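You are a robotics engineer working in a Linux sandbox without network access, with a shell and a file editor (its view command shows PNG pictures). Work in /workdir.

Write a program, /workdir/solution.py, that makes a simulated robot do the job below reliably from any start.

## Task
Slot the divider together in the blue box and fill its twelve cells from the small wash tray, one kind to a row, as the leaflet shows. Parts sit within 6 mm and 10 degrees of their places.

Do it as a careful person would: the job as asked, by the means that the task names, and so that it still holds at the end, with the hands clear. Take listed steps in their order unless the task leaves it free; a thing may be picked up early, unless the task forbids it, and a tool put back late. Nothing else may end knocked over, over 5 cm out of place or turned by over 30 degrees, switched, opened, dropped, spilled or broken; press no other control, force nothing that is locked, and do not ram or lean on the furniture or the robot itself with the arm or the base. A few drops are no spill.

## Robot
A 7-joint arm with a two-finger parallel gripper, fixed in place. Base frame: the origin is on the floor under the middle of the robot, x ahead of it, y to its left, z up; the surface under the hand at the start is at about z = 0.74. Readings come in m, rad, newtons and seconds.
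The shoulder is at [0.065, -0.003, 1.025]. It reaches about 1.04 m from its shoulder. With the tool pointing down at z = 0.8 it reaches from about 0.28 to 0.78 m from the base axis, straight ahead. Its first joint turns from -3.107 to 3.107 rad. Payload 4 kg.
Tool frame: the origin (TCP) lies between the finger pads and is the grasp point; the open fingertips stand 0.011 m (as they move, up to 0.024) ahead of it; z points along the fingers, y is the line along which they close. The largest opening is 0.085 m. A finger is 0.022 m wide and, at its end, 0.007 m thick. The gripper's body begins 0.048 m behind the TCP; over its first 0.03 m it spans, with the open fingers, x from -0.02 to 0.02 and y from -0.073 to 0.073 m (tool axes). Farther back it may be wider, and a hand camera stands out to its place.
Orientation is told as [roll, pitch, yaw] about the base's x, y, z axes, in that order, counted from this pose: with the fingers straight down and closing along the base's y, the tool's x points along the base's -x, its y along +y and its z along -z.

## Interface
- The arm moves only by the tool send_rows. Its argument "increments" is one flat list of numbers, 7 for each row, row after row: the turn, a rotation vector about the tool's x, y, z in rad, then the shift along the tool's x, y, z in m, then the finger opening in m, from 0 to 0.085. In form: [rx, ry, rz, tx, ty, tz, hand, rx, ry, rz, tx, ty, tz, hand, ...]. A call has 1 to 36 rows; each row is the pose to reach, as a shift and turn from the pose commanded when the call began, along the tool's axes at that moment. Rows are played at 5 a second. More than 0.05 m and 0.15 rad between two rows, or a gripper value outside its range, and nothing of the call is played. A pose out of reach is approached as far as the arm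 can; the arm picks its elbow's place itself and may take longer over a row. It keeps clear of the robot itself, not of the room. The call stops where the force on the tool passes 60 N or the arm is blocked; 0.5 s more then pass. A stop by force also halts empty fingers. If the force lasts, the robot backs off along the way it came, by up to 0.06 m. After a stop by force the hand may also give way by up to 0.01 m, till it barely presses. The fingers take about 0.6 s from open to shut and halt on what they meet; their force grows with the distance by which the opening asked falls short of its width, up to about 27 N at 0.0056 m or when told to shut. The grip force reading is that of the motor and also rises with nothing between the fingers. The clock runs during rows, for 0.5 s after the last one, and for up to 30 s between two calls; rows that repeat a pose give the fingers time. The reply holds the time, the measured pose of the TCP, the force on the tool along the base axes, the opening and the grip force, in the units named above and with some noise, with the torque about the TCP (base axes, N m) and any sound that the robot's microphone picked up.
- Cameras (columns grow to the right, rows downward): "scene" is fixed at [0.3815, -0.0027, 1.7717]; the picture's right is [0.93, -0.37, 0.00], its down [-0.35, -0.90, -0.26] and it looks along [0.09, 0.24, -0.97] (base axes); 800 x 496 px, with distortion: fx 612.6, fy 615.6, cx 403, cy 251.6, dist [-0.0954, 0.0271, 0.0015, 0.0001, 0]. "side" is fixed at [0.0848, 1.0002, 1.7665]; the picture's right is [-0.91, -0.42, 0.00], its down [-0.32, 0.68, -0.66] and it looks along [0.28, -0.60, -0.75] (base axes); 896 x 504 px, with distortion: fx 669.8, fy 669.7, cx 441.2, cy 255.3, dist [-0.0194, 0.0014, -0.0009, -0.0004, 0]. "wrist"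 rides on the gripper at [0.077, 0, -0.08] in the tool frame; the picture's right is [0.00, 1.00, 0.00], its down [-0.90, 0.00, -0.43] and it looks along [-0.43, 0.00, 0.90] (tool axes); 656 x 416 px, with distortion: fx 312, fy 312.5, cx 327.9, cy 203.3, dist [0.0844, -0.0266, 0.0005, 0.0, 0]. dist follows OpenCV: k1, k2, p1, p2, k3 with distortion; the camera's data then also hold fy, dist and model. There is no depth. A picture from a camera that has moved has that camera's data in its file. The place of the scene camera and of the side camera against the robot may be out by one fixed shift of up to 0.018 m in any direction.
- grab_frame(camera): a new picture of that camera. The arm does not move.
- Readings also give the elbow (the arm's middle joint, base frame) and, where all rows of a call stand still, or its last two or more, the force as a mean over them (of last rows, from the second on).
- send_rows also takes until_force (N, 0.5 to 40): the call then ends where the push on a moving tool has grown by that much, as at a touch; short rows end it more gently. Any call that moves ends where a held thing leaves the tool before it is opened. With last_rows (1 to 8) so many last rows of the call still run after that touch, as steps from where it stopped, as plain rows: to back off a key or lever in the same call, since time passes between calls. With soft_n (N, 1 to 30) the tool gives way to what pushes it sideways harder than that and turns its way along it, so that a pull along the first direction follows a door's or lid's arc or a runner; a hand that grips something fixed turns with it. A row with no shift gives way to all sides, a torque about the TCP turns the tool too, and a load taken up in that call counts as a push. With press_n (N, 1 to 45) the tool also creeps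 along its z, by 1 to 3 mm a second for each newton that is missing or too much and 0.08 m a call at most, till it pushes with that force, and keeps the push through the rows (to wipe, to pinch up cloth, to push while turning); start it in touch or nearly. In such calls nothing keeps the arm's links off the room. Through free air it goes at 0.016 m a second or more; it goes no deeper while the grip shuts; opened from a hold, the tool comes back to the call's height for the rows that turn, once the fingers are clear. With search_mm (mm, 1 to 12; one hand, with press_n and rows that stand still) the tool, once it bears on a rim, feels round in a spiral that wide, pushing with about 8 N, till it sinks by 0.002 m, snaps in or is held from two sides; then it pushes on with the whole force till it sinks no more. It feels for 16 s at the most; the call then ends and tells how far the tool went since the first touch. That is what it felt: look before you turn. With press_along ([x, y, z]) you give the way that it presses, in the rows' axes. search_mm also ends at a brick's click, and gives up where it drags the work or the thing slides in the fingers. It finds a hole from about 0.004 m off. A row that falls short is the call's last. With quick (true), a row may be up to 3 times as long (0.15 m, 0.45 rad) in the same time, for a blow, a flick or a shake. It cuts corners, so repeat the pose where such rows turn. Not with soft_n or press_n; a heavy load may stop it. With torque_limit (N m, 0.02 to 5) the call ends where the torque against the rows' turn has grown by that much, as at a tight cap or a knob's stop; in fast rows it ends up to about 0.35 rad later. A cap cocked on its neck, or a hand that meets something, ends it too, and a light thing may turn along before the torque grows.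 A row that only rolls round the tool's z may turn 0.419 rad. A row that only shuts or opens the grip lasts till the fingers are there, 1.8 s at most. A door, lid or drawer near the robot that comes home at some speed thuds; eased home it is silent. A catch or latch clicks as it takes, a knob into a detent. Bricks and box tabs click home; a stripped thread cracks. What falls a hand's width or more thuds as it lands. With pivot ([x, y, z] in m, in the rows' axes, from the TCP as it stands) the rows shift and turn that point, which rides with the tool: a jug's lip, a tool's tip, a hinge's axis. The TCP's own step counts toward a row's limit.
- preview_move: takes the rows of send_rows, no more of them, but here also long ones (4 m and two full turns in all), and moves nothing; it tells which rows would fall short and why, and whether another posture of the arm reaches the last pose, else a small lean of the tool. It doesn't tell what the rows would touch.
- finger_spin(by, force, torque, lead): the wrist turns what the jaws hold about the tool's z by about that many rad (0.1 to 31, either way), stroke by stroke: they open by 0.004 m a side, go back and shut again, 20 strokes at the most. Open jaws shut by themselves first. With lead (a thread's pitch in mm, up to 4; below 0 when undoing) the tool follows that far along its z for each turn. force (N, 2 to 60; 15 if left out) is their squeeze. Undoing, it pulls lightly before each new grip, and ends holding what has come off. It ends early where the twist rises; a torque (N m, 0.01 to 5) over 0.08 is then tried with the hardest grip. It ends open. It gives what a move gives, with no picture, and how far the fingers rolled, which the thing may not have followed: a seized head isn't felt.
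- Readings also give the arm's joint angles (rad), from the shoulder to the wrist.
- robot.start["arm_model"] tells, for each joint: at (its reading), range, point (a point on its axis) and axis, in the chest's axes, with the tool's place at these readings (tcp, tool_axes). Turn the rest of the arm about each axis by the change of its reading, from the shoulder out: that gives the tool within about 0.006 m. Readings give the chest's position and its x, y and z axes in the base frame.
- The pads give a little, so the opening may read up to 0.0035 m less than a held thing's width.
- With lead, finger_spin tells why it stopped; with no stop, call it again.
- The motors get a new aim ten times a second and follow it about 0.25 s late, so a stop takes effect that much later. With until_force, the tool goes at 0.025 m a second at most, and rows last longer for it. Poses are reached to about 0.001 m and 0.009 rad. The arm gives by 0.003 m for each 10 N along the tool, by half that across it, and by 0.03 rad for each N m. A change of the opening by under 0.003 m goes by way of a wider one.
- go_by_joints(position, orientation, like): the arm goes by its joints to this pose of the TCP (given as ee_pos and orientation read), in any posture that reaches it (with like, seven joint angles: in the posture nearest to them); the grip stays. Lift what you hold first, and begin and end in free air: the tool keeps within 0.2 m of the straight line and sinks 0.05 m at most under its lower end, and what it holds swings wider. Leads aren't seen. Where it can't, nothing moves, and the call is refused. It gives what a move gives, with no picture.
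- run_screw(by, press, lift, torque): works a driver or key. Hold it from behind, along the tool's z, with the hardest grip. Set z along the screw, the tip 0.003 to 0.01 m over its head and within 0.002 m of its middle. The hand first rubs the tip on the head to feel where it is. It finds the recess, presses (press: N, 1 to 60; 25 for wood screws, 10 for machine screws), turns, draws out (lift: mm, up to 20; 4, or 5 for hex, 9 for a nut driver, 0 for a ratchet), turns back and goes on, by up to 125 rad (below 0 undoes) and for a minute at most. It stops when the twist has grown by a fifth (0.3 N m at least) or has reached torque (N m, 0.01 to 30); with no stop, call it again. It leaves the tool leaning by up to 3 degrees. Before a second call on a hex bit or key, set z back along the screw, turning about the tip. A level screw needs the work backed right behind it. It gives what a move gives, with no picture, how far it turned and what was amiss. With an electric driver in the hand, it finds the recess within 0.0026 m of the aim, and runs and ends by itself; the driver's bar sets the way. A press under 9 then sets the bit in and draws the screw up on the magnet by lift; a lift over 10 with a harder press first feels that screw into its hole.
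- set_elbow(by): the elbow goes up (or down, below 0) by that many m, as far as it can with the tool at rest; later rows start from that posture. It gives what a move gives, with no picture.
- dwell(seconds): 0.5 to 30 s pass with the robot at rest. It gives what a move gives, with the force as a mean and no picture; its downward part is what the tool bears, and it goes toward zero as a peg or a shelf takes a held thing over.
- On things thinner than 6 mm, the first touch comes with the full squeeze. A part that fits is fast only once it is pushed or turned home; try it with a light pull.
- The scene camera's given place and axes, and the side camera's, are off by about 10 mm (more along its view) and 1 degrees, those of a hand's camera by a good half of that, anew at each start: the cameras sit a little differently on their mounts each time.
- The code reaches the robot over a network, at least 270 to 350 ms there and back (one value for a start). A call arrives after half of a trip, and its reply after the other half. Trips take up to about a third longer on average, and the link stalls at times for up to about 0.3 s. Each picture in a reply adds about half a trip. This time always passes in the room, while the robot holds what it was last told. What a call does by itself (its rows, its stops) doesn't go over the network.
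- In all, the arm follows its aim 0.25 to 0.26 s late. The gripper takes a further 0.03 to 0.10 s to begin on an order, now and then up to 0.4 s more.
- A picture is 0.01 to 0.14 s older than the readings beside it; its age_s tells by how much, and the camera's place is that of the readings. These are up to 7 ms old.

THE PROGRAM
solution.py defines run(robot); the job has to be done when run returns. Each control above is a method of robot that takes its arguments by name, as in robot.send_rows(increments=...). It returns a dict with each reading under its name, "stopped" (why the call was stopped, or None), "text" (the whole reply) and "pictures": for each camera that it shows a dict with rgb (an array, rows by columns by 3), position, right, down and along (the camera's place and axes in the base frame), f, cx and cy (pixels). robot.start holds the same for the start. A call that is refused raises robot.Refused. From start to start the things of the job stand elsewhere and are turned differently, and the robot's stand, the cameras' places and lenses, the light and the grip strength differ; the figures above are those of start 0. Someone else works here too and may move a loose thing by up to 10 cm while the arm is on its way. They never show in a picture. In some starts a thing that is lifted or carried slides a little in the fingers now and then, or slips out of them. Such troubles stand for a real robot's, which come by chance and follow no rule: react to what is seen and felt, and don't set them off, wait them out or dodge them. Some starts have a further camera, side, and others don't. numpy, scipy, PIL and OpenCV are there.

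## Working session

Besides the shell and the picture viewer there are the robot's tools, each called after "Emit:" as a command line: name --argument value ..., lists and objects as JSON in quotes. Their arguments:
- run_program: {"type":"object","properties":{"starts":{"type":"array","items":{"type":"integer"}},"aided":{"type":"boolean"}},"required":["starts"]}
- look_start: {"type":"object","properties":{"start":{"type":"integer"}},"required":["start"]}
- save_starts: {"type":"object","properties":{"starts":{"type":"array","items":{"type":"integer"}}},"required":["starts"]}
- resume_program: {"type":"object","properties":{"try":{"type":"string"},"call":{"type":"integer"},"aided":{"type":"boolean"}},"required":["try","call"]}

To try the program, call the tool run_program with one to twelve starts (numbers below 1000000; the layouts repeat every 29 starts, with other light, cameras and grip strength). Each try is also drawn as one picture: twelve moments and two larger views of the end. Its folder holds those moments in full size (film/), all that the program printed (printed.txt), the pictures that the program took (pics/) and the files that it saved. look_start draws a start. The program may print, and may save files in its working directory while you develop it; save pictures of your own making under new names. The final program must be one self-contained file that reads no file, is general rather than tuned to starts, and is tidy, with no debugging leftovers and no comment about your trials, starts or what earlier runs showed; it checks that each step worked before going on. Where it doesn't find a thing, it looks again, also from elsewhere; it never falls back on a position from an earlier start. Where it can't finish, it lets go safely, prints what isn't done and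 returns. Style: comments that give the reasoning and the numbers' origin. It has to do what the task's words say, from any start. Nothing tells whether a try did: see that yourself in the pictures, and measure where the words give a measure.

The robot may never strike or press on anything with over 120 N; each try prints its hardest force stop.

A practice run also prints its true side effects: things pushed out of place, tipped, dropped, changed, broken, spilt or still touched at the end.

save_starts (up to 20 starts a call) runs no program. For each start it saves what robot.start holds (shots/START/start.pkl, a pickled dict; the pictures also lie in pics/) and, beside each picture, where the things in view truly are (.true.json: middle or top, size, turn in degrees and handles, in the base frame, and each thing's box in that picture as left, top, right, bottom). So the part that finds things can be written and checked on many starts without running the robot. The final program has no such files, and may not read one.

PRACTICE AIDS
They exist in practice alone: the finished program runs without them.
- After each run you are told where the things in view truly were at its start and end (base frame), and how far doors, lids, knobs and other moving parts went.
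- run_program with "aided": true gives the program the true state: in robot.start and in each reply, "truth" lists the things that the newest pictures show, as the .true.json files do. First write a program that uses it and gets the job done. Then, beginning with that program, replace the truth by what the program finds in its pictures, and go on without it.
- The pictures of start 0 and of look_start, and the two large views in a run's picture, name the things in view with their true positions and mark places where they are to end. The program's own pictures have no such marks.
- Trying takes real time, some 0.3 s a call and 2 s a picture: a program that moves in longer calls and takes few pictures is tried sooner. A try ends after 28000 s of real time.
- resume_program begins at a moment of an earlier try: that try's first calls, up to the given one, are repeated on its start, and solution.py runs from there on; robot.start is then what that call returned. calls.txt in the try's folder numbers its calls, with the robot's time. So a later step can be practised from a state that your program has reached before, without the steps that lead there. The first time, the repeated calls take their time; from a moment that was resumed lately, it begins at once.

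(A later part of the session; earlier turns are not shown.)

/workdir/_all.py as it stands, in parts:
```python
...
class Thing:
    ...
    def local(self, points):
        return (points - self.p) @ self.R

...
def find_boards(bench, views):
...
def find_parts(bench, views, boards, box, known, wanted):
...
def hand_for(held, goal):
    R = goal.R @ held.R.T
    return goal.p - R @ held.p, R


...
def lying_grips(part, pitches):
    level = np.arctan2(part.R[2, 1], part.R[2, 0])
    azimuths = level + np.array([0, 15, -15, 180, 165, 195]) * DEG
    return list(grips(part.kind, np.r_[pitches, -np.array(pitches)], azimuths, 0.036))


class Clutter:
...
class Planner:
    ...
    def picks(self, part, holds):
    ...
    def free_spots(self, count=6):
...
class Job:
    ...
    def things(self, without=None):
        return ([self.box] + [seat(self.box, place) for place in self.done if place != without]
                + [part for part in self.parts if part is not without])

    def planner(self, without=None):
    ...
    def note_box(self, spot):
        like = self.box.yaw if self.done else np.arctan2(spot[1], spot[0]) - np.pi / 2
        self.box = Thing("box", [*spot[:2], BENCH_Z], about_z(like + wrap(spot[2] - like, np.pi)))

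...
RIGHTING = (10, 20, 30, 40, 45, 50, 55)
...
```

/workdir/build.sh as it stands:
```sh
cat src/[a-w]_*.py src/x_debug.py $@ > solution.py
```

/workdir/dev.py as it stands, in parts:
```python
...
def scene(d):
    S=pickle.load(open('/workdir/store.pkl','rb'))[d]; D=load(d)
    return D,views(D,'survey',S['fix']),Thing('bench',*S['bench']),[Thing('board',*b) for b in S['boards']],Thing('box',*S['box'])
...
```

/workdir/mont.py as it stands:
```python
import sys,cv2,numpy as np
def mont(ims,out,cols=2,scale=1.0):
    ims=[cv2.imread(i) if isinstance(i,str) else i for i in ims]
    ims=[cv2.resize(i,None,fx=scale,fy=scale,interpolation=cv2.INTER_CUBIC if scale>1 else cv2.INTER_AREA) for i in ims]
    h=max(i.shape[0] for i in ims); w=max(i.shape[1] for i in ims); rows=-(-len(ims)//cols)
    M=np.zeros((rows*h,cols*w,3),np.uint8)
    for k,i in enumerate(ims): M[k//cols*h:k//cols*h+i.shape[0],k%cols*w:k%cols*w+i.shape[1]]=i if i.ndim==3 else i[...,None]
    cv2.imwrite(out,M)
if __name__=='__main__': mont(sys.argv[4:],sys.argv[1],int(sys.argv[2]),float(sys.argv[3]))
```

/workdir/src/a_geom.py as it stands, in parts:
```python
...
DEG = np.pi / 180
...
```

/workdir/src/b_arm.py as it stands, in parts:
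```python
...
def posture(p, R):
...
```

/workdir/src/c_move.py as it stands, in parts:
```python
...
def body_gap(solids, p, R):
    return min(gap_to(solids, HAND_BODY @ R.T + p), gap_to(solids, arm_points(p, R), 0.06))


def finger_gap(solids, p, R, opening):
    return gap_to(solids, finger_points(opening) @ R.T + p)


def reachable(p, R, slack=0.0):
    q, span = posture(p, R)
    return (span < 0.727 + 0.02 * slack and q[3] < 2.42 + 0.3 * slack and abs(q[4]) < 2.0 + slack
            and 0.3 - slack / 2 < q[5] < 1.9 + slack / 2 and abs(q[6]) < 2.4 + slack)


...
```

```bash
cd /workdir; sh build.sh; cat > t14.py <<'EOF'
from dev import *
W={'long strip':2,'short strip':3,'hose tail':4,'red nipple':4,'green coupling':4}
ims=[]
for d in ['008_start32','008_start37']:
    D,V,bench,boards,box=scene(d); 
    job=Job.__new__(Job); job.bench,job.boards,job.done=bench,find_boards(bench,V),set(); job.note_box([*box.p[:2],box.yaw])
    job.parts=find_parts(bench,V,job.boards,box,[],W); job.clutter=Clutter(bench,V,job.things())
    part=[p for p in job.parts if p.lean>.5][0]; job.parts=[p for p in job.parts if p is part or (p.kind=='green coupling'!=part.kind)]
    pl=job.planner(part); print([bench.local(s) for s in pl.free_spots()])
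    for H in (lying_grips(part,RIGHTING),lying_grips(part,range(60,150,10))):
        print([(round(c,1),round(np.arctan2(h.R[0,2],-h.R[2,2])/DEG),o) for c,h,o in pl.picks(part,H)])
        for h in H:
            q=hand_for(h,part)
            if q[1][2,2]<-.5 and abs(q[1][2,1])<.1: print('   ',round(np.arctan2(h.R[0,2],-h.R[2,2])/DEG),reachable(*q),posture(*q)[0][[4,5,6]],round(posture(*q)[1],3),np.array([body_gap(pl.solids,*q),body_gap([pl.clutter],*q),finger_gap(pl.solids,*q,.032)])*1e3) if d[-1]=='2' and H is not None and abs(posture(*q)[0][6])<2.4 else 0
    ims.append(np.clip(np.dstack([job.clutter.apart==0,job.clutter.room*15,job.clutter.room*0])*255,0,255).astype(np.uint8)[::-1])
mont(ims,'v/a.png',2)
EOF
python t14.py
```

```text
      try fit_standing hose tail [0.83 0.32 0.74] 0.0 [0.49 0.68]
      try fit_fallen red nipple [0.82 0.31 0.76] 95.73 [0.97 0.8 ]
      try fit_fallen red nipple [0.82 0.32 0.78] 155.623 [ 0.56 -0.72]
[array([-0.41,  0.09,  0.  ]), array([-0.48,  0.24,  0.  ]), array([-0.36,  0.06,  0.  ]), array([-0.6 ,  0.26,  0.  ]), array([-0.47,  0.06,  0.  ]), array([-0.36,  0.13,  0.  ])]
[]
    40 False [0.31 2.41 0.38] 1.129 [-181.7     0.22   -2.99]
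    45 False [0.28 2.34 0.36] 1.112 [-165.      5.89   -3.91]
    50 False [0.24 2.28 0.34] 1.092 [-146.29   11.47   -4.37]
    55 False [0.21 2.21 0.33] 1.072 [-125.72   16.91   -4.85]
[(np.float64(7.8), 130, 0.043), (np.float64(12.5), 140, 0.032)]
    60 False [0.19 2.14 0.32] 1.05 [-103.44   22.16   -5.37]
    70 False [0.13 2.   0.31] 1.003 [-54.44  31.95  -6.46]
    80 False [0.08 1.86 0.31] 0.952 [-15.64  40.    -7.62]
    90 False [0.03 1.71 0.32] 0.899 [-15.86  40.    -7.54]
    100 False [-0.02  1.55  0.34] 0.846 [-15.97  40.    -7.33]
    110 False [-0.09  1.38  0.37] 0.792 [-13.2   40.    -7.18]
    120 False [-0.17  1.2   0.42] 0.741 [-2.22 38.41 -2.25]
    130 True [-0.38  0.66  0.65] 0.694 [ 7.68 24.23 -0.64]
    140 True [-0.92  0.39  1.21] 0.653 [16.21  4.42  5.23]
    -140 True [-0.92  0.39 -1.93] 0.653 [8.41 0.   5.23]
      try fit_standing hose tail [0.47 0.24 0.74] 0.0 [0.48 0.36]
      try fit_fallen green coupling [0.48 0.23 0.77] 124.913 [0.62 0.59]
      try fit_fallen green coupling [0.49 0.23 0.76] 113.929 [ 0.65 -0.77]
[array([-0.51,  0.1 ,  0.  ]), array([-0.44,  0.1 ,  0.  ]), array([-0.38,  0.09,  0.  ]), array([-0.73,  0.34,  0.  ]), array([-1.08,  0.07,  0.  ]), array([-0.55,  0.15,  0.  ])]
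[]
[]
```

Emit:
run_program --starts '[0]' --aided true

```text
start 0: the program ran to its end; ended at 526 s after 270 calls; force stops 0; side effects: none; picture: runs/009_start0/film.png
truly, at the start (base frame, m): blue divider box middle [0.471, 0.244, 0.763], turned -40.0 degrees; long divider strip middle [0.379, 0.502, 0.771], turned -63.0 degrees; long divider strip middle [0.346, 0.484, 0.771], turned -63.0 degrees; short divider strip middle [0.312, 0.467, 0.771], turned -63.0 degrees; short divider strip middle [0.278, 0.45, 0.771], turned -63.0 degrees; short divider strip middle [0.244, 0.432, 0.771], turned -63.0 degrees; brass hose tail middle [0.609, 0.318, 0.77], turned 135.0 degrees; brass hose tail middle [0.465, 0.061, 0.77], turned -98.0 degrees; brass hose tail middle [0.866, 0.233, 0.77], turned 135.0 degrees; brass hose tail middle [0.512, 0.021, 0.77], turned 107.0 degrees; red capped nipple middle [0.583, -0.057, 0.769], turned 97.0 degrees; red capped nipple middle [0.426, 0.126, 0.769], turned -97.0 degrees; red capped nipple middle [0.299, 0.254, 0.769], turned 78.0 degrees; red capped nipple middle [0.736, 0.137, 0.775], turned 146.0 degrees; green collared coupling middle [0.771, 0.005, 0.768], turned -80.0 degrees; green collared coupling middle [0.547, 0.332, 0.768], turned 98.0 degrees
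truly, at the end (base frame, m): blue divider box middle [0.471, 0.244, 0.763], turned -40.0 degrees; long divider strip middle [0.484, 0.26, 0.765], turned 139.0 degrees; long divider strip middle [0.458, 0.228, 0.765], turned 139.0 degrees; short divider strip middle [0.311, 0.466, 0.771], turned -63.0 degrees; short divider strip middle [0.277, 0.449, 0.771], turned -63.0 degrees; short divider strip middle [0.243, 0.432, 0.771], turned -63.0 degrees; brass hose tail middle [0.609, 0.318, 0.77], turned 135.0 degrees; brass hose tail middle [0.465, 0.061, 0.77], turned -98.0 degrees; brass hose tail middle [0.866, 0.233, 0.77], turned 135.0 degrees; brass hose tail middle [0.512, 0.021, 0.77], turned 107.0 degrees; red capped nipple middle [0.583, -0.057, 0.769], turned 97.0 degrees; red capped nipple middle [0.426, 0.126, 0.769], turned -97.0 degrees; red capped nipple middle [0.299, 0.254, 0.769], turned 78.0 degrees; red capped nipple middle [0.736, 0.137, 0.775], turned 146.0 degrees; green collared coupling middle [0.771, 0.005, 0.768], turned -80.0 degrees; green collared coupling middle [0.547, 0.332, 0.768], turned 98.0 degrees
a long strip does not sit as it should; looking again
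a long strip does not sit as it should; looking again
the pictures of the box disagree; looking again
a short strip does not go in; looking again
the pictures of the box disagree; looking again
the pictures of the box disagree; looking again
done 2
```

```bash
cd /workdir; grep -vE "^   (play|pic)" runs/009_start0/out.txt | cut -c1-220 | head -60; grep -A22 -m1 "^==" runs/009_start0/out.txt | grep play| cut -c1-200
```

```text
   no look: no clear way for the hand
box [470.66 243.97 740.  ] -40.372 fix [-2.67 -3.36  7.57 -1.37 -0.21 -0.93] [0.77 0.33 0.76 0.99 0.71 0.47 0.77 0.98 0.77]
SURVEY done 0 parts {'red nipple': 4, 'hose tail': 4, 'green coupling': 4, 'short strip': 3, 'long strip': 2} []
== long strip [0.35 0.48 0.75] 0
   plan pitch 0 0.023 via None
   above [-0.07  0.51  0.  ] 0.019 0.992 1.022 T[-0.8 -0.2  0. ] -0.1 tilt 0
   hold [ 0.56 -0.07 -0.  ] [ 0. -0. -0.] 0.937 T[-0.7 -0.4  0.1] 0.3 tilt 0 T[-0.3 -0.7  0.1] 0.3 tilt 0
   box [0.45 0.34 0.  ] -0.044 0.973 T[ 0.2 -0.1  0. ] -0.4 tilt 0
   box [-0.04 -0.02  0.  ] 0.035 0.647 T[ 0.2 -0.1  0. ] -0.4 tilt 0
TROUBLE a long strip does not sit as it should
   no look: no clear way for the hand
box [470.86 244.11 740.  ] -40.402 fix [-2.67 -3.36  7.57 -1.37 -0.21 -0.93] [0.79 0.48 0.98 0.71 0.37 0.77 0.99 0.78]
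   seated? ('long strip', 0, -0.021, 0) [ 0.03 -0.13  0.  ] -0.138 0.892 T[-0.8 -0.   0. ] 0.5 tilt 0
SURVEY done 1 parts {'green coupling': 4, 'red nipple': 4, 'hose tail': 4, 'short strip': 3, 'long strip': 1} []
== long strip [0.38 0.5  0.75] 0
   plan pitch 0 0.023 via None
   above [-0.01  0.37  0.  ] -0.034 0.988 1.071 T[-0.1 -1.   0. ] 0.0 tilt 0
   hold [ 0.37 -0.07  0.  ] [ 0. -0.  0.] 0.943 T[-0.9  0.3  0.3] -0.6 tilt 0 T[-0.6  0.1  0.3] -0.6 tilt 0
   box [0.15 0.27 0.  ] -0.09 0.969 T[0.2 0.2 0. ] -0.5 tilt 0
   no look: no clear way for the hand
TROUBLE a long strip does not sit as it should
   no look: no clear way for the hand
box [470.59 243.69 740.  ] -40.511 fix [-2.67 -3.36  7.57 -1.37 -0.21 -0.93] [0.78 0.32 0.48 0.98 0.71 0.32 0.99 0.78]
TROUBLE the pictures of the box disagree
   no look: no clear way for the hand
box [470.51 243.79 740.  ] -40.534 fix [-2.67 -3.36  7.57 -1.37 -0.21 -0.93] [0.76 0.6  0.71 0.31 0.77 0.99 0.79]
   seated? ('long strip', 0, 0.021, 0) [ 0.18 -0.1   0.  ] -0.21 0.937 T[ 0.2 -0.4  0. ] 0.3 tilt 0
   seated? ('long strip', 0, -0.021, 0) [ 0.2  -0.13  0.  ] -0.417 0.92 T[-1.1 -0.4  0. ] 0.0 tilt 0
SURVEY done 2 parts {'green coupling': 4, 'red nipple': 4, 'hose tail': 4, 'short strip': 3} []
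== short strip [0.24 0.43 0.75] 0
   plan pitch 0 0.023 via None
   above [-0.72 -0.92  0.  ] -0.118 0.989 1.048 T[ 0.1 -0.5  0. ] -0.0 tilt 0
   hold [ 0.41 -0.1  -0.  ] [ 0.  0. -0.] 0.94 T[-0.3 -0.3  0.2] 0.5 tilt 0 T[-0.2  0.1  0.2] 0.5 tilt 0
   box [ 0.07 -0.28  0.  ] -0.01 0.59 T[-0.6 -0.5  0. ] -0.5 tilt 0
   hold [ 0.51 -0.11  0.  ] [-0. -0. -0.] 0.941 T[-0.9 -1.2  1.2] 0.4 tilt 0 T[-0.6 -0.7  1.2] 0.4 tilt 0
   box [ 0.67 -0.51  0.  ] -0.018 0.592 T[-0.6 -0.9  0. ] -0.6 tilt 0
   hold [ 0.43 -0.09 -0.  ] [-0. -0.  0.] 0.959 T[-0.6 -0.8  0.5] 0.2 tilt 0 T[-0.4 -0.5  0.5] 0.2 tilt 0
   box [ 0.33 -0.59  0.  ] 0.013 0.596 T[-0.8 -0.8  0. ] -0.5 tilt 0
   hold [-0.02 -0.   -0.  ] [-0. -0. -0.] 0.949 T[ 0.2 -0.3  1. ] 0.3 tilt 0 T[ 0.1 -0.3  1. ] 0.3 tilt 0
   box [ 0.26 -0.17  0.  ] -0.045 0.594 T[-0.6 -0.7  0. ] -0.6 tilt 0
   hold [-0.03 -0.01  0.  ] [-0. -0.  0.] 0.939 T[-0.   0.3  1.2] 0.2 tilt 0 T[-0.1  0.2  1.2] 0.2 tilt 0
   box [ 0.36 -0.23  0.  ] -0.01 0.594 T[-0.8 -0.3  0. ] -0.6 tilt 0
   hold [-0.08  0.01  0.  ] [-0. -0.  0.] 0.959 T[-0.5 -0.4  0.2] 0.2 tilt 0 T[-0.5 -0.5  0.2] 0.2 tilt 0
   box [ 0.2  -0.54  0.  ] 0.142 0.587 T[-0.6 -0.3  0. ] -0.5 tilt 0
   hold [-0.07 -0.02  0.  ] [0. 0. 0.] 0.929 T[-0.7 -0.6  0.7] 0.1 tilt 0 T[-0.8 -0.6  0.7] 0.1 tilt 0
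   box [ 0.16 -0.32  0.  ] -0.025 0.604 T[-0.8 -0.6  0. ] -0.6 tilt 0
TROUBLE a short strip does not go in
   hold [0.03 0.01 0.  ] [-0.  0. -0.] 0.959 T[-0.2  0.   0.5] 0.2 tilt 0 T[-0.2  0.1  0.5] 0.2 tilt 0
   lean [ 0.35 -1.62 13.99] [-1.14  0.69  4.31] [ 0.02  0.04 -0.02]
   no look: no clear way for the hand
box [470.48 243.94 740.  ] -40.507 fix [-2.67 -3.36  7.57 -1.37 -0.21 -0.93] [1.   0.76 0.63 0.69 0.47 0.37 0.99 0.78]
TROUBLE the pictures of the box disagree
   no look: no clear way for the hand
box [470.22 243.83 740.  ] -40.524 fix [-2.67 -3.36  7.57 -1.37 -0.21 -0.93] [0.78 0.47 0.97 0.72 0.   0.77]
TROUBLE the pictures of the box disagree
cpu 22.155
   play 12  t 75.5 err [-1.56  2.27 -1.1 ] [ 1.78  0.9  -1.63] z 0.862 F [-0.6  0.   0.5] w 0.024 
   play 3  t 78.2 err [ 0.37  2.26 -1.9 ] [ 1.78  0.9  -1.95] z 0.831 F [ 0.8 -0.2  0.7] w 0.024 
   play 3 {'until_force': 4.0} t 79.9 err [-0.73  0.46  0.  ] [ 0.88  2.69 -1.95] z 0.813 F [ 0.9  0.4 -0.8] w 0.024 
   play 3 {'until_force': 4.0} t 81.5 err [ 0.87 -1.64  0.1 ] [ 0.88  2.69 -1.95] z 0.793 F [-0.2 -0.7 -0.1] w 0.024 
   play 4  t 83.5 err [0.1 0.2 0.5] [ 0.91 -1.78  9.  ] z 0.793 F [ 0.9 -0.3  0.5] w 0.003 
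   play 3 {'until_force': 12} t 85.4 err [-0.7  0.5 -0.9] [ 0.91 -1.78  9.  ] z 0.817 F [ 0.4 -0.2  0.9] w 0.003 
   play 4  t 87.1 err [-0.9   0.4   1.84] [-0.92  1.78  0.  ] z 0.866 F [ 0.1  0.  -0.5] w 0.003 
   play 23  t 92.5 err [0.25 0.72 3.2 ] [-1.3  -1.52 -5.98] z 0.867 F [ 0.4 -0.9 -0.4] w 0.003 
   play 4 {'until_force': 4.0} t 97.5 err [-0.23 -0.97  1.89] [-1.3  -1.52 -3.21] z 0.834 F [-1.  -0.5  0. ] w 0.003 
   play 4  t 99.1 err [0.2 0.1 0.4] [0. 0. 0.] z 0.835 F [0.  0.  0.6] w 0.003 
   play 6 {'until_force': 3} t 102.2 err [ 0.17 -0.07  4.19] [-1.3  -1.52 -3.21] z 0.788 F [-0.2 -0.4 -0.1] w 0.003 stopped in row 6: the force on the tool changed by
   play 4  t 104.1 err [0. 0. 0.] [0. 0. 0.] z 0.788 F [-0.3 -0.9  0.9] w 0.011 
   play 3 {'until_force': 12} t 105.7 err [-0.4  1.4  0.9] [ 0.76 -0.65  0.  ] z 0.809 F [-0.3  1.   1.1] w 0.011 
   play 4  t 107.4 err [-0.1   0.6  -1.16] [-0.  0.  0.] z 0.863 F [-0.2 -0.1  0.1] w 0.011 
   play 7  t 109.8 err [-1.    0.33 -3.04] [ 3.03 -0.85  2.15] z 0.969 F [ 0.   0.3 -0.6] w 0.011 
```

```bash
cd /workdir && ls && wc -l src/*.py && cat build.sh && cat src/a_geom.py src/b_arm.py
```

```text
_all.py
ana.py
ba0.py
ba1.py
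ba4.pkl
build.sh
dev.py
fix4.pkl
lib0.py
mont.py
obs.pkl
pics
runs
shots
solution.py
src
start0
store.pkl
t1.py
t10.py
t11.py
t12.py
t13.py
t14.py
t2.py
t3.py
t4.py
t5.py
t6.py
t7.py
t8.py
t9.py
v
   78 src/a_geom.py
   58 src/b_arm.py
  173 src/c_move.py
   81 src/d_edges.py
  187 src/e_things.py
  200 src/f_find.py
  181 src/g_plan.py
  362 src/h_job.py
   42 src/x_collect.py
   29 src/x_debug.py
   81 src/x_fast.py
   89 src/x_proto.py
 1561 total
cat src/[a-w]_*.py src/x_debug.py $@ > solution.py
import collections
import contextlib
import functools
import itertools

import cv2
import numpy as np
from scipy import ndimage
from scipy.optimize import least_squares
from scipy.spatial.transform import Rotation

UP = np.array([0.0, 0.0, 1.0])
FINGERS_DOWN = np.diag([-1.0, 1.0, -1.0])
DEG = np.pi / 180


def turn(vector):
    return Rotation.from_rotvec(vector).as_matrix()


def turn_vector(matrix):
    return Rotation.from_matrix(matrix).as_rotvec()


def about_z(angle):
    c, s = np.cos(angle), np.sin(angle)
    return np.array([[c, -s, 0.0], [s, c, 0.0], [0.0, 0.0, 1.0]])


def heading(angle):
    return np.array([np.cos(angle), np.sin(angle), 0.0])


def unit(v):
    return v / np.linalg.norm(v, axis=-1, keepdims=True)


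def wrap(angle, period=2 * np.pi):
    return (angle + period / 2) % period - period / 2


class View:
    def __init__(self, picture, fix=np.zeros(6)):
        self.rgb = np.ascontiguousarray(picture["rgb"])
        self.height, self.width = self.rgb.shape[:2]
        self.focal = np.array([picture["f"], picture.get("fy", picture["f"])])
        self.centre = np.array([picture["cx"], picture["cy"]])
        self.dist = np.array(picture.get("dist", np.zeros(5)), float)
        self.p0 = np.array(picture["position"], float)
        u, _, vt = np.linalg.svd(np.c_[picture["right"], picture["down"], picture["along"]])
        self.R0 = u @ vt
        self.correct(fix)

    def correct(self, fix):
        self.p = self.p0 + self.R0 @ fix[:3]
        self.R = self.R0 @ turn(fix[3:6])
        return self

    def project(self, points):
        q = (np.asarray(points) - self.p) @ self.R
        depth = np.maximum(q[..., 2], 1e-3)
        x, y = np.clip(q[..., 0] / depth, -1.5, 1.5), np.clip(q[..., 1] / depth, -1.2, 1.2)
        k1, k2, p1, p2, k3 = self.dist
        r2 = x * x + y * y
        gain = 1 + r2 * (k1 + r2 * (k2 + r2 * k3))
        u = x * gain + 2 * p1 * x * y + p2 * (r2 + 2 * x * x)
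        v = y * gain + 2 * p2 * x * y + p1 * (r2 + 2 * y * y)
        return np.stack([u, v], -1) * self.focal + self.centre

    def rays(self, pixels):
        pixels = np.asarray(pixels, float)
        flat = ((pixels - self.centre) / self.focal).reshape(-1, 1, 2)
        n = cv2.undistortPointsIter(flat, np.eye(3), self.dist, None, None, (3, 20, 1e-9))[:, 0]
        return (unit(np.c_[n, np.ones(len(n))]) @ self.R.T).reshape(*pixels.shape[:-1], 3)

    def on_level(self, pixels, z):
        rays = self.rays(pixels)
        return self.p + rays * ((z - self.p[2]) / np.minimum(rays[..., 2:], -1e-3))


BENCH_Z = 0.74
SHOULDER = np.array([0.06, 0.0, 1.025])
UPPER_ARM, FOREARM, HAND_LENGTH = 0.4208, 0.3143, 0.3095
CAMERA_AT = np.array([0.077, 0.0, -0.08])
CAMERA_ALONG = np.array([-0.43, 0.0, 0.903])


def tool_axes(yaw, tilt=(0.0, 0.0, 0.0)):
    return about_z(yaw) @ turn(tilt) @ FINGERS_DOWN


def posture(p, R):
    wrist = p - HAND_LENGTH * R[:, 2] - SHOULDER
    span = np.linalg.norm(wrist)
    d = np.clip(span, 0.12, UPPER_ARM + FOREARM - 1e-4)
    q1 = np.arctan2(wrist[1], wrist[0])
    q4 = np.pi - np.arccos((UPPER_ARM**2 + FOREARM**2 - d * d) / (2 * UPPER_ARM * FOREARM))
    q2 = np.arccos(wrist[2] / span) - np.arccos((UPPER_ARM**2 + d * d - FOREARM**2) / (2 * UPPER_ARM * d))
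    c, s = np.cos(q2 + q4), np.sin(q2 + q4)
    M = (about_z(q1) @ np.array([[c, 0, s], [0, 1, 0], [-s, 0, c]])).T @ R
    q5 = -np.arctan2(M[1, 2], M[0, 2])
    q6 = np.arccos(np.clip(M[2, 2], -1, 1))
    q7 = wrap(np.pi - np.arctan2(M[2, 1], -M[2, 0]))
    return np.array([q1, q2, 0.0, q4, q5, q6, q7]), span


def chroma(view):
    f = np.log(view.rgb.astype(np.float32) + 10)
    return f[..., 0] - f[..., 1], f[..., 2] - f[..., 1]


def is_bench(a, b):
    return (a < -0.13) & (a > -0.55) & (abs(b) < 0.15) & (a + b < -0.17)


def find_bench(views):
    points = []
    for view in views:
        a, b = (cv2.blur(c, (3, 3)) for c in chroma(view))
        mask = is_bench(a, b).astype(np.uint8)
        mask = cv2.morphologyEx(mask, cv2.MORPH_OPEN, np.ones((5, 5)))
        n, labels, stats, _ = cv2.connectedComponentsWithStats(mask)
        big = (stats[:, 4] > 600) & (np.arange(n) > 0)
        rows, cols = np.nonzero(big[labels][::2, ::2])
        if len(rows):
            points.append(view.on_level(np.c_[cols, rows] * 2.0, BENCH_Z))
    points = np.vstack(points)
    points = points[np.hypot(points[:, 0], points[:, 1]) < 1.3]
    hull = cv2.convexHull(points[:, :2].astype(np.float32))[:, 0]
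    middle = np.arctan2(*points.mean(0)[1::-1])
    angles = middle + np.arange(-90, 90, 0.25) * DEG
    depth = np.ptp(hull @ np.array([np.cos(angles), np.sin(angles)]), axis=0)
    yaw = angles[depth.argmin()] - np.pi / 2
    local = points @ about_z(yaw)
    corner = about_z(yaw) @ [np.percentile(local[:, 0], 99.8), np.percentile(local[:, 1], 0.3), BENCH_Z]
    return corner, yaw, depth.min()
```

```bash
cd /workdir && cat src/c_move.py src/d_edges.py
```

```text
class Trouble(Exception):
    pass


class Solid:
    def __init__(self, p, R, half, is_round=False):
        self.p, self.R, self.half, self.is_round = np.asarray(p, float), R, np.asarray(half, float), is_round
        self.size = np.linalg.norm(half)

    def distance(self, points):
        q = abs((points - self.p) @ self.R)
        if self.is_round:
            q = np.stack([np.hypot(q[..., 0], q[..., 1]), q[..., 2]], -1) - self.half[1:]
        else:
            q = q - self.half
        return np.linalg.norm(np.maximum(q, 0), axis=-1) + np.minimum(q.max(-1), 0)


def tip_ahead(opening):
    return 0.024 - 0.94 * (0.057 - np.sqrt(0.057**2 - (opening / 2 - 0.005) ** 2))


def shell(low, high, step=0.012):
    axes = [np.linspace(a, b, int(np.ceil((b - a) / step)) + 1) for a, b in zip(low, high)]
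    grid = np.array(list(itertools.product(*axes)))
    return grid[(np.isclose(grid, low) | np.isclose(grid, high)).any(1)]


HAND_BODY = np.vstack([
    shell([-0.02, -0.07, -0.10], [0.02, 0.07, -0.048]),
    shell([-0.04, -0.04, -0.15], [0.04, 0.04, -0.078], 0.02),
    shell([-0.07, -0.027, -0.128], [-0.04, 0.027, -0.075], 0.018),
    shell([0.058, -0.022, -0.12], [0.105, 0.022, -0.07], 0.016),
    shell([0.04, -0.047, -0.19], [0.092, 0.047, -0.138], 0.026)])


@functools.lru_cache(None)
def finger_points(opening):
    back = np.r_[0:0.04:0.005, 0.04:0.071:0.01]
    thick = np.interp(back, [0, 0.02, 0.037, 0.05, 0.07], [0.007, 0.009, 0.016, 0.03, 0.045])
    wide = np.where(back < 0.045, 0.011, 0.02)
    z = tip_ahead(opening) - back
    return np.vstack([np.c_[wide * x, side * np.minimum(opening / 2 + thick * y, 0.073), z]
                      for side in (-1, 1) for x in (-1, -0.33, 0.33, 1) for y in (0, 1)])


def near_to(solids, points, distance):
    middle = points.mean(0)
    spread = np.linalg.norm(points - middle, axis=1).max()
    return [s for s in solids if np.linalg.norm(s.p - middle) < s.size + spread + distance
            and s.distance(middle) < spread + distance]


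def gap_to(solids, points, radius=0.0):
    return min([s.distance(points).min() for s in near_to(solids, points, radius + 0.04)] + [radius + 0.04]) - radius


def elbow_place(p, R):
    q, _ = posture(p, R)
    return SHOULDER + UPPER_ARM * (np.sin(q[1]) * heading(q[0]) + np.cos(q[1]) * UP)


def arm_points(p, R):
    wrist = p - HAND_LENGTH * R[:, 2]
    return np.vstack([np.linspace(p - 0.17 * R[:, 2], wrist, 4), np.linspace(wrist, elbow_place(p, R), 7)])


def body_gap(solids, p, R):
    return min(gap_to(solids, HAND_BODY @ R.T + p), gap_to(solids, arm_points(p, R), 0.06))


def finger_gap(solids, p, R, opening):
    return gap_to(solids, finger_points(opening) @ R.T + p)


def reachable(p, R, slack=0.0):
    q, span = posture(p, R)
    return (span < 0.727 + 0.02 * slack and q[3] < 2.42 + 0.3 * slack and abs(q[4]) < 2.0 + slack
            and 0.3 - slack / 2 < q[5] < 1.9 + slack / 2 and abs(q[6]) < 2.4 + slack)


def yaw_and_tilt(R):
    axis = np.cross(-UP, R[:, 2])
    size = np.linalg.norm(axis)
    tilt = axis * np.arctan2(size, -R[2, 2]) / max(size, 1e-12)
    flat = turn(-tilt) @ R @ FINGERS_DOWN
    yaw = np.arctan2(flat[1, 0], flat[0, 0])
    return yaw, about_z(-yaw) @ tilt


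def between(start, end, step=0.04, swing=0.13):
    (p0, R0), (p1, R1) = start, end
    (yaw0, tilt0), (yaw1, tilt1) = yaw_and_tilt(R0), yaw_and_tilt(R1)
    bearing0, bearing1 = (np.arctan2(p[1], p[0] - SHOULDER[0]) - np.pi for p in (p0, p1))
    by = wrap(yaw1 - bearing1) + bearing1 - wrap(yaw0 - bearing0) - bearing0
    if abs(wrap(by)) < 0.05:
        by = wrap(by)
    n = int(max(np.linalg.norm(p1 - p0) / step, (abs(by) + np.linalg.norm(tilt1 - tilt0)) / swing)) + 1
    return [(p0 + (p1 - p0) * t, tool_axes(yaw0 + by * t, tilt0 + (tilt1 - tilt0) * t))
            for t in np.arange(1, n + 1) / n]


def raised(pose, height):
    return pose[0] + height * UP, pose[1]


class Arm:
    def __init__(self, robot):
        self.robot = robot
        self.note(robot.start)
        self.aim = (self.p, self.R)
        self.opening = float(np.clip(self.width, 0, 0.085))

    def note(self, reply):
        self.reply = reply
        self.p = np.array(reply["ee_pos"], float)
        self.R = Rotation.from_euler("xyz", reply["orientation"]).as_matrix() @ FINGERS_DOWN
        self.width = reply["gripper_width"]
        self.force = np.array(reply["ft_force"], float)
        self.joints = np.array(reply["joint angles"], float)

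    def play(self, poses, opening=None, **options):
        if opening is not None:
            self.opening = float(opening)
        for first in range(0, len(poses), 36):
            chunk = poses[first:first + 36]
            p0, R0 = self.aim
            rows = [[*turn_vector(R0.T @ R), *((p - p0) @ R0), self.opening] for p, R in chunk]
            self.note(self.robot.send_rows(increments=np.ravel(rows).tolist(), **options))
            self.aim = chunk[-1]
            say('   play', len(chunk), options or '', 't', self.reply['time_s'], 'err', (self.p - self.aim[0]) * 1e3, turn_vector(self.R @ self.aim[1].T) * 1e3, 'z', self.p[2], 'F', self.force, 'w', self.width, (self.reply['stopped'] or '')[:50])  #DBG
            if self.reply["stopped"] or np.linalg.norm(self.p - self.aim[0]) > 0.008:
                self.aim = (self.p, self.R)
                return False
        return True

    def move(self, poses, opening=None):
        if not self.play(poses + poses[-1:], opening):
            raise Trouble(self.reply["stopped"] or "the arm fell short of a pose")

    def rise(self, height):
        self.move(between(self.aim, raised(self.aim, height), 0.02))

    def creep(self, pose, force=4.0):
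        arrived = self.play(between(self.aim, pose, 0.01), until_force=force)
        self.aim = (self.p, self.R)
        return arrived

    def rest(self, opening=None, sink=0.0):
        self.play([raised(self.aim, -sink)] * 4, opening)
        return np.array(self.reply.get("mean force", self.force)), np.array(self.reply["moment"])

    def tidy_elbow(self):
        for _ in range(2):
            if np.linalg.norm(self.reply["elbow"] - elbow_place(self.p, self.R)) > 0.07:
                with contextlib.suppress(self.robot.Refused):
                    self.note(self.robot.set_elbow(by=0.15))

    def by_joints(self, p, R):
        angles = Rotation.from_matrix(R @ FINGERS_DOWN).as_euler("xyz")
        self.note(self.robot.go_by_joints(position=p.tolist(), orientation=angles.tolist(),
                                          like=posture(p, R)[0].tolist()))
        self.aim = (p, R)


def eye_pose(target, distance, direction, yaw):
    R = tool_axes(yaw)
    along = unit(R @ CAMERA_ALONG)
    axis = np.cross(along, direction)
    R = turn(axis * np.arctan2(np.linalg.norm(axis), along @ direction) / max(np.linalg.norm(axis), 1e-9)) @ R
    return target - distance * direction - R @ CAMERA_AT, R


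BOX_HALF = np.array([0.0855, 0.0645])
BOX_HEIGHT = 0.046


def ramp(values, low, high):
    return np.clip((values - low) / (high - low), 0, 1)


def sample(image, pixels):
    flat = np.asarray(pixels, np.float32).reshape(len(pixels), -1, 2)
    values = cv2.remap(image, flat, None, cv2.INTER_LINEAR, borderMode=cv2.BORDER_CONSTANT)
    return values.reshape(np.shape(pixels)[:-1] + image.shape[2:])


def fill_hull(image, pixels, value):
    hull = cv2.convexHull(np.round(np.reshape(pixels, (-1, 2)) * 16).astype(np.int32))
    cv2.fillConvexPoly(image, hull, value, cv2.LINE_8, 4)


CAMERA_AXES = np.array([[0.0, -0.9028, -0.4301], [1.0, 0.0, 0.0], [0.0, -0.4301, 0.9028]])


class HandView(View):
    def __init__(self, picture, fix, opening):
        super().__init__(picture, fix)
        self.tints, self.screens = {}, []
        R = self.R0 @ CAMERA_AXES.T
        self.tool = (self.p0 - R @ CAMERA_AT, R)
        hand = np.zeros((self.height, self.width), np.uint8)
        for finger in self.project(finger_points(opening) @ R.T + self.tool[0]).reshape(2, 8, -1, 2):
            for k in range(finger.shape[1] - 1):
                fill_hull(hand, finger[:, k:k + 2], 1)
        self.clear = 1 - cv2.dilate(hand, np.ones((7, 7))).astype(np.float32)

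        a, b = (cv2.GaussianBlur(c, (0, 0), 0.7) for c in chroma(self))
        bright = self.rgb.mean(2, dtype=np.float32)
        bench = is_bench(a, b)
        if bench.mean() > 0.03:
            a, b = a - np.median(a[bench]) - 0.27, b - np.median(b[bench])
            bright /= np.median(bright[bench])
        self.red = ramp(a + 0.3 * b, 0.15, 0.4) * ramp(a, 0.15, 0.3)
        self.green = ramp(-a, 0.45, 0.65) * ramp(-b, 0.03, 0.12)
        self.part = np.maximum.reduce([ramp(-b, 0.12, 0.3), self.red, self.green])
        self.brass = self.part - np.maximum(self.red, self.green)
        self.bench = (is_bench(a - 0.06, b) & (bright > 0.35)).astype(np.float32)
        self.white = ramp(bright, 1.1, 1.25) * (1 - self.bench)


def find_edges(view, inside, pixels, normal, reach, least=4.0):
    steps = np.arange(-reach - 3, reach + 3.1, 0.5)
    grid = pixels[:, None] + steps[:, None] * normal[:, None]
    fall = -2 * ndimage.gaussian_filter1d(sample(inside, grid), 2.0, axis=1, order=1, mode="nearest")
    clear = ndimage.minimum_filter1d(sample(view.clear, grid), 9, axis=1) > 0.99
    rows, best = np.arange(len(pixels)), fall[:, 6:-6].argmax(1) + 6
    before, peak, after = (fall[rows, best + k] for k in (-1, 0, 1))
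    offset = steps[best] + 0.25 * (after - before) / np.maximum(2 * peak - before - after, 1e-6)
    found = (peak > least) & (peak >= np.maximum(before, after)) & clear[rows, best] & clear[:, len(steps) // 2]
    return found, pixels + offset[:, None] * normal


def blueness(view):
    a, b = chroma(view)
    return np.clip(b, 0.0, 0.6) + np.clip(-a - 0.3, 0, 0.4) * (b > 0)


def spot_box(view):
    mask = cv2.morphologyEx((blueness(view) * view.clear > 0.4).astype(np.uint8), cv2.MORPH_OPEN, np.ones((2, 2)))
    mask = cv2.morphologyEx(mask, cv2.MORPH_CLOSE, np.ones((15, 15)))
    found = []
    for contour in cv2.findContours(mask, cv2.RETR_EXTERNAL, cv2.CHAIN_APPROX_NONE)[0]:
        if len(contour) > 100:
            flat = view.on_level(cv2.convexHull(contour)[:, 0], BENCH_Z + BOX_HEIGHT)[:, :2].astype(np.float32)
            centre, size, angle = cv2.minAreaRect(flat)
            misfit = np.abs(np.sort(size)[::-1] - 2 * BOX_HALF - 0.004).max()
            if misfit < 0.018 and cv2.contourArea(flat) > 0.85 * size[0] * size[1]:
                found.append((misfit, [*centre, (angle + 90 * (size[0] < size[1])) * DEG]))
    return np.array(min(found)[1]) if found else None
```

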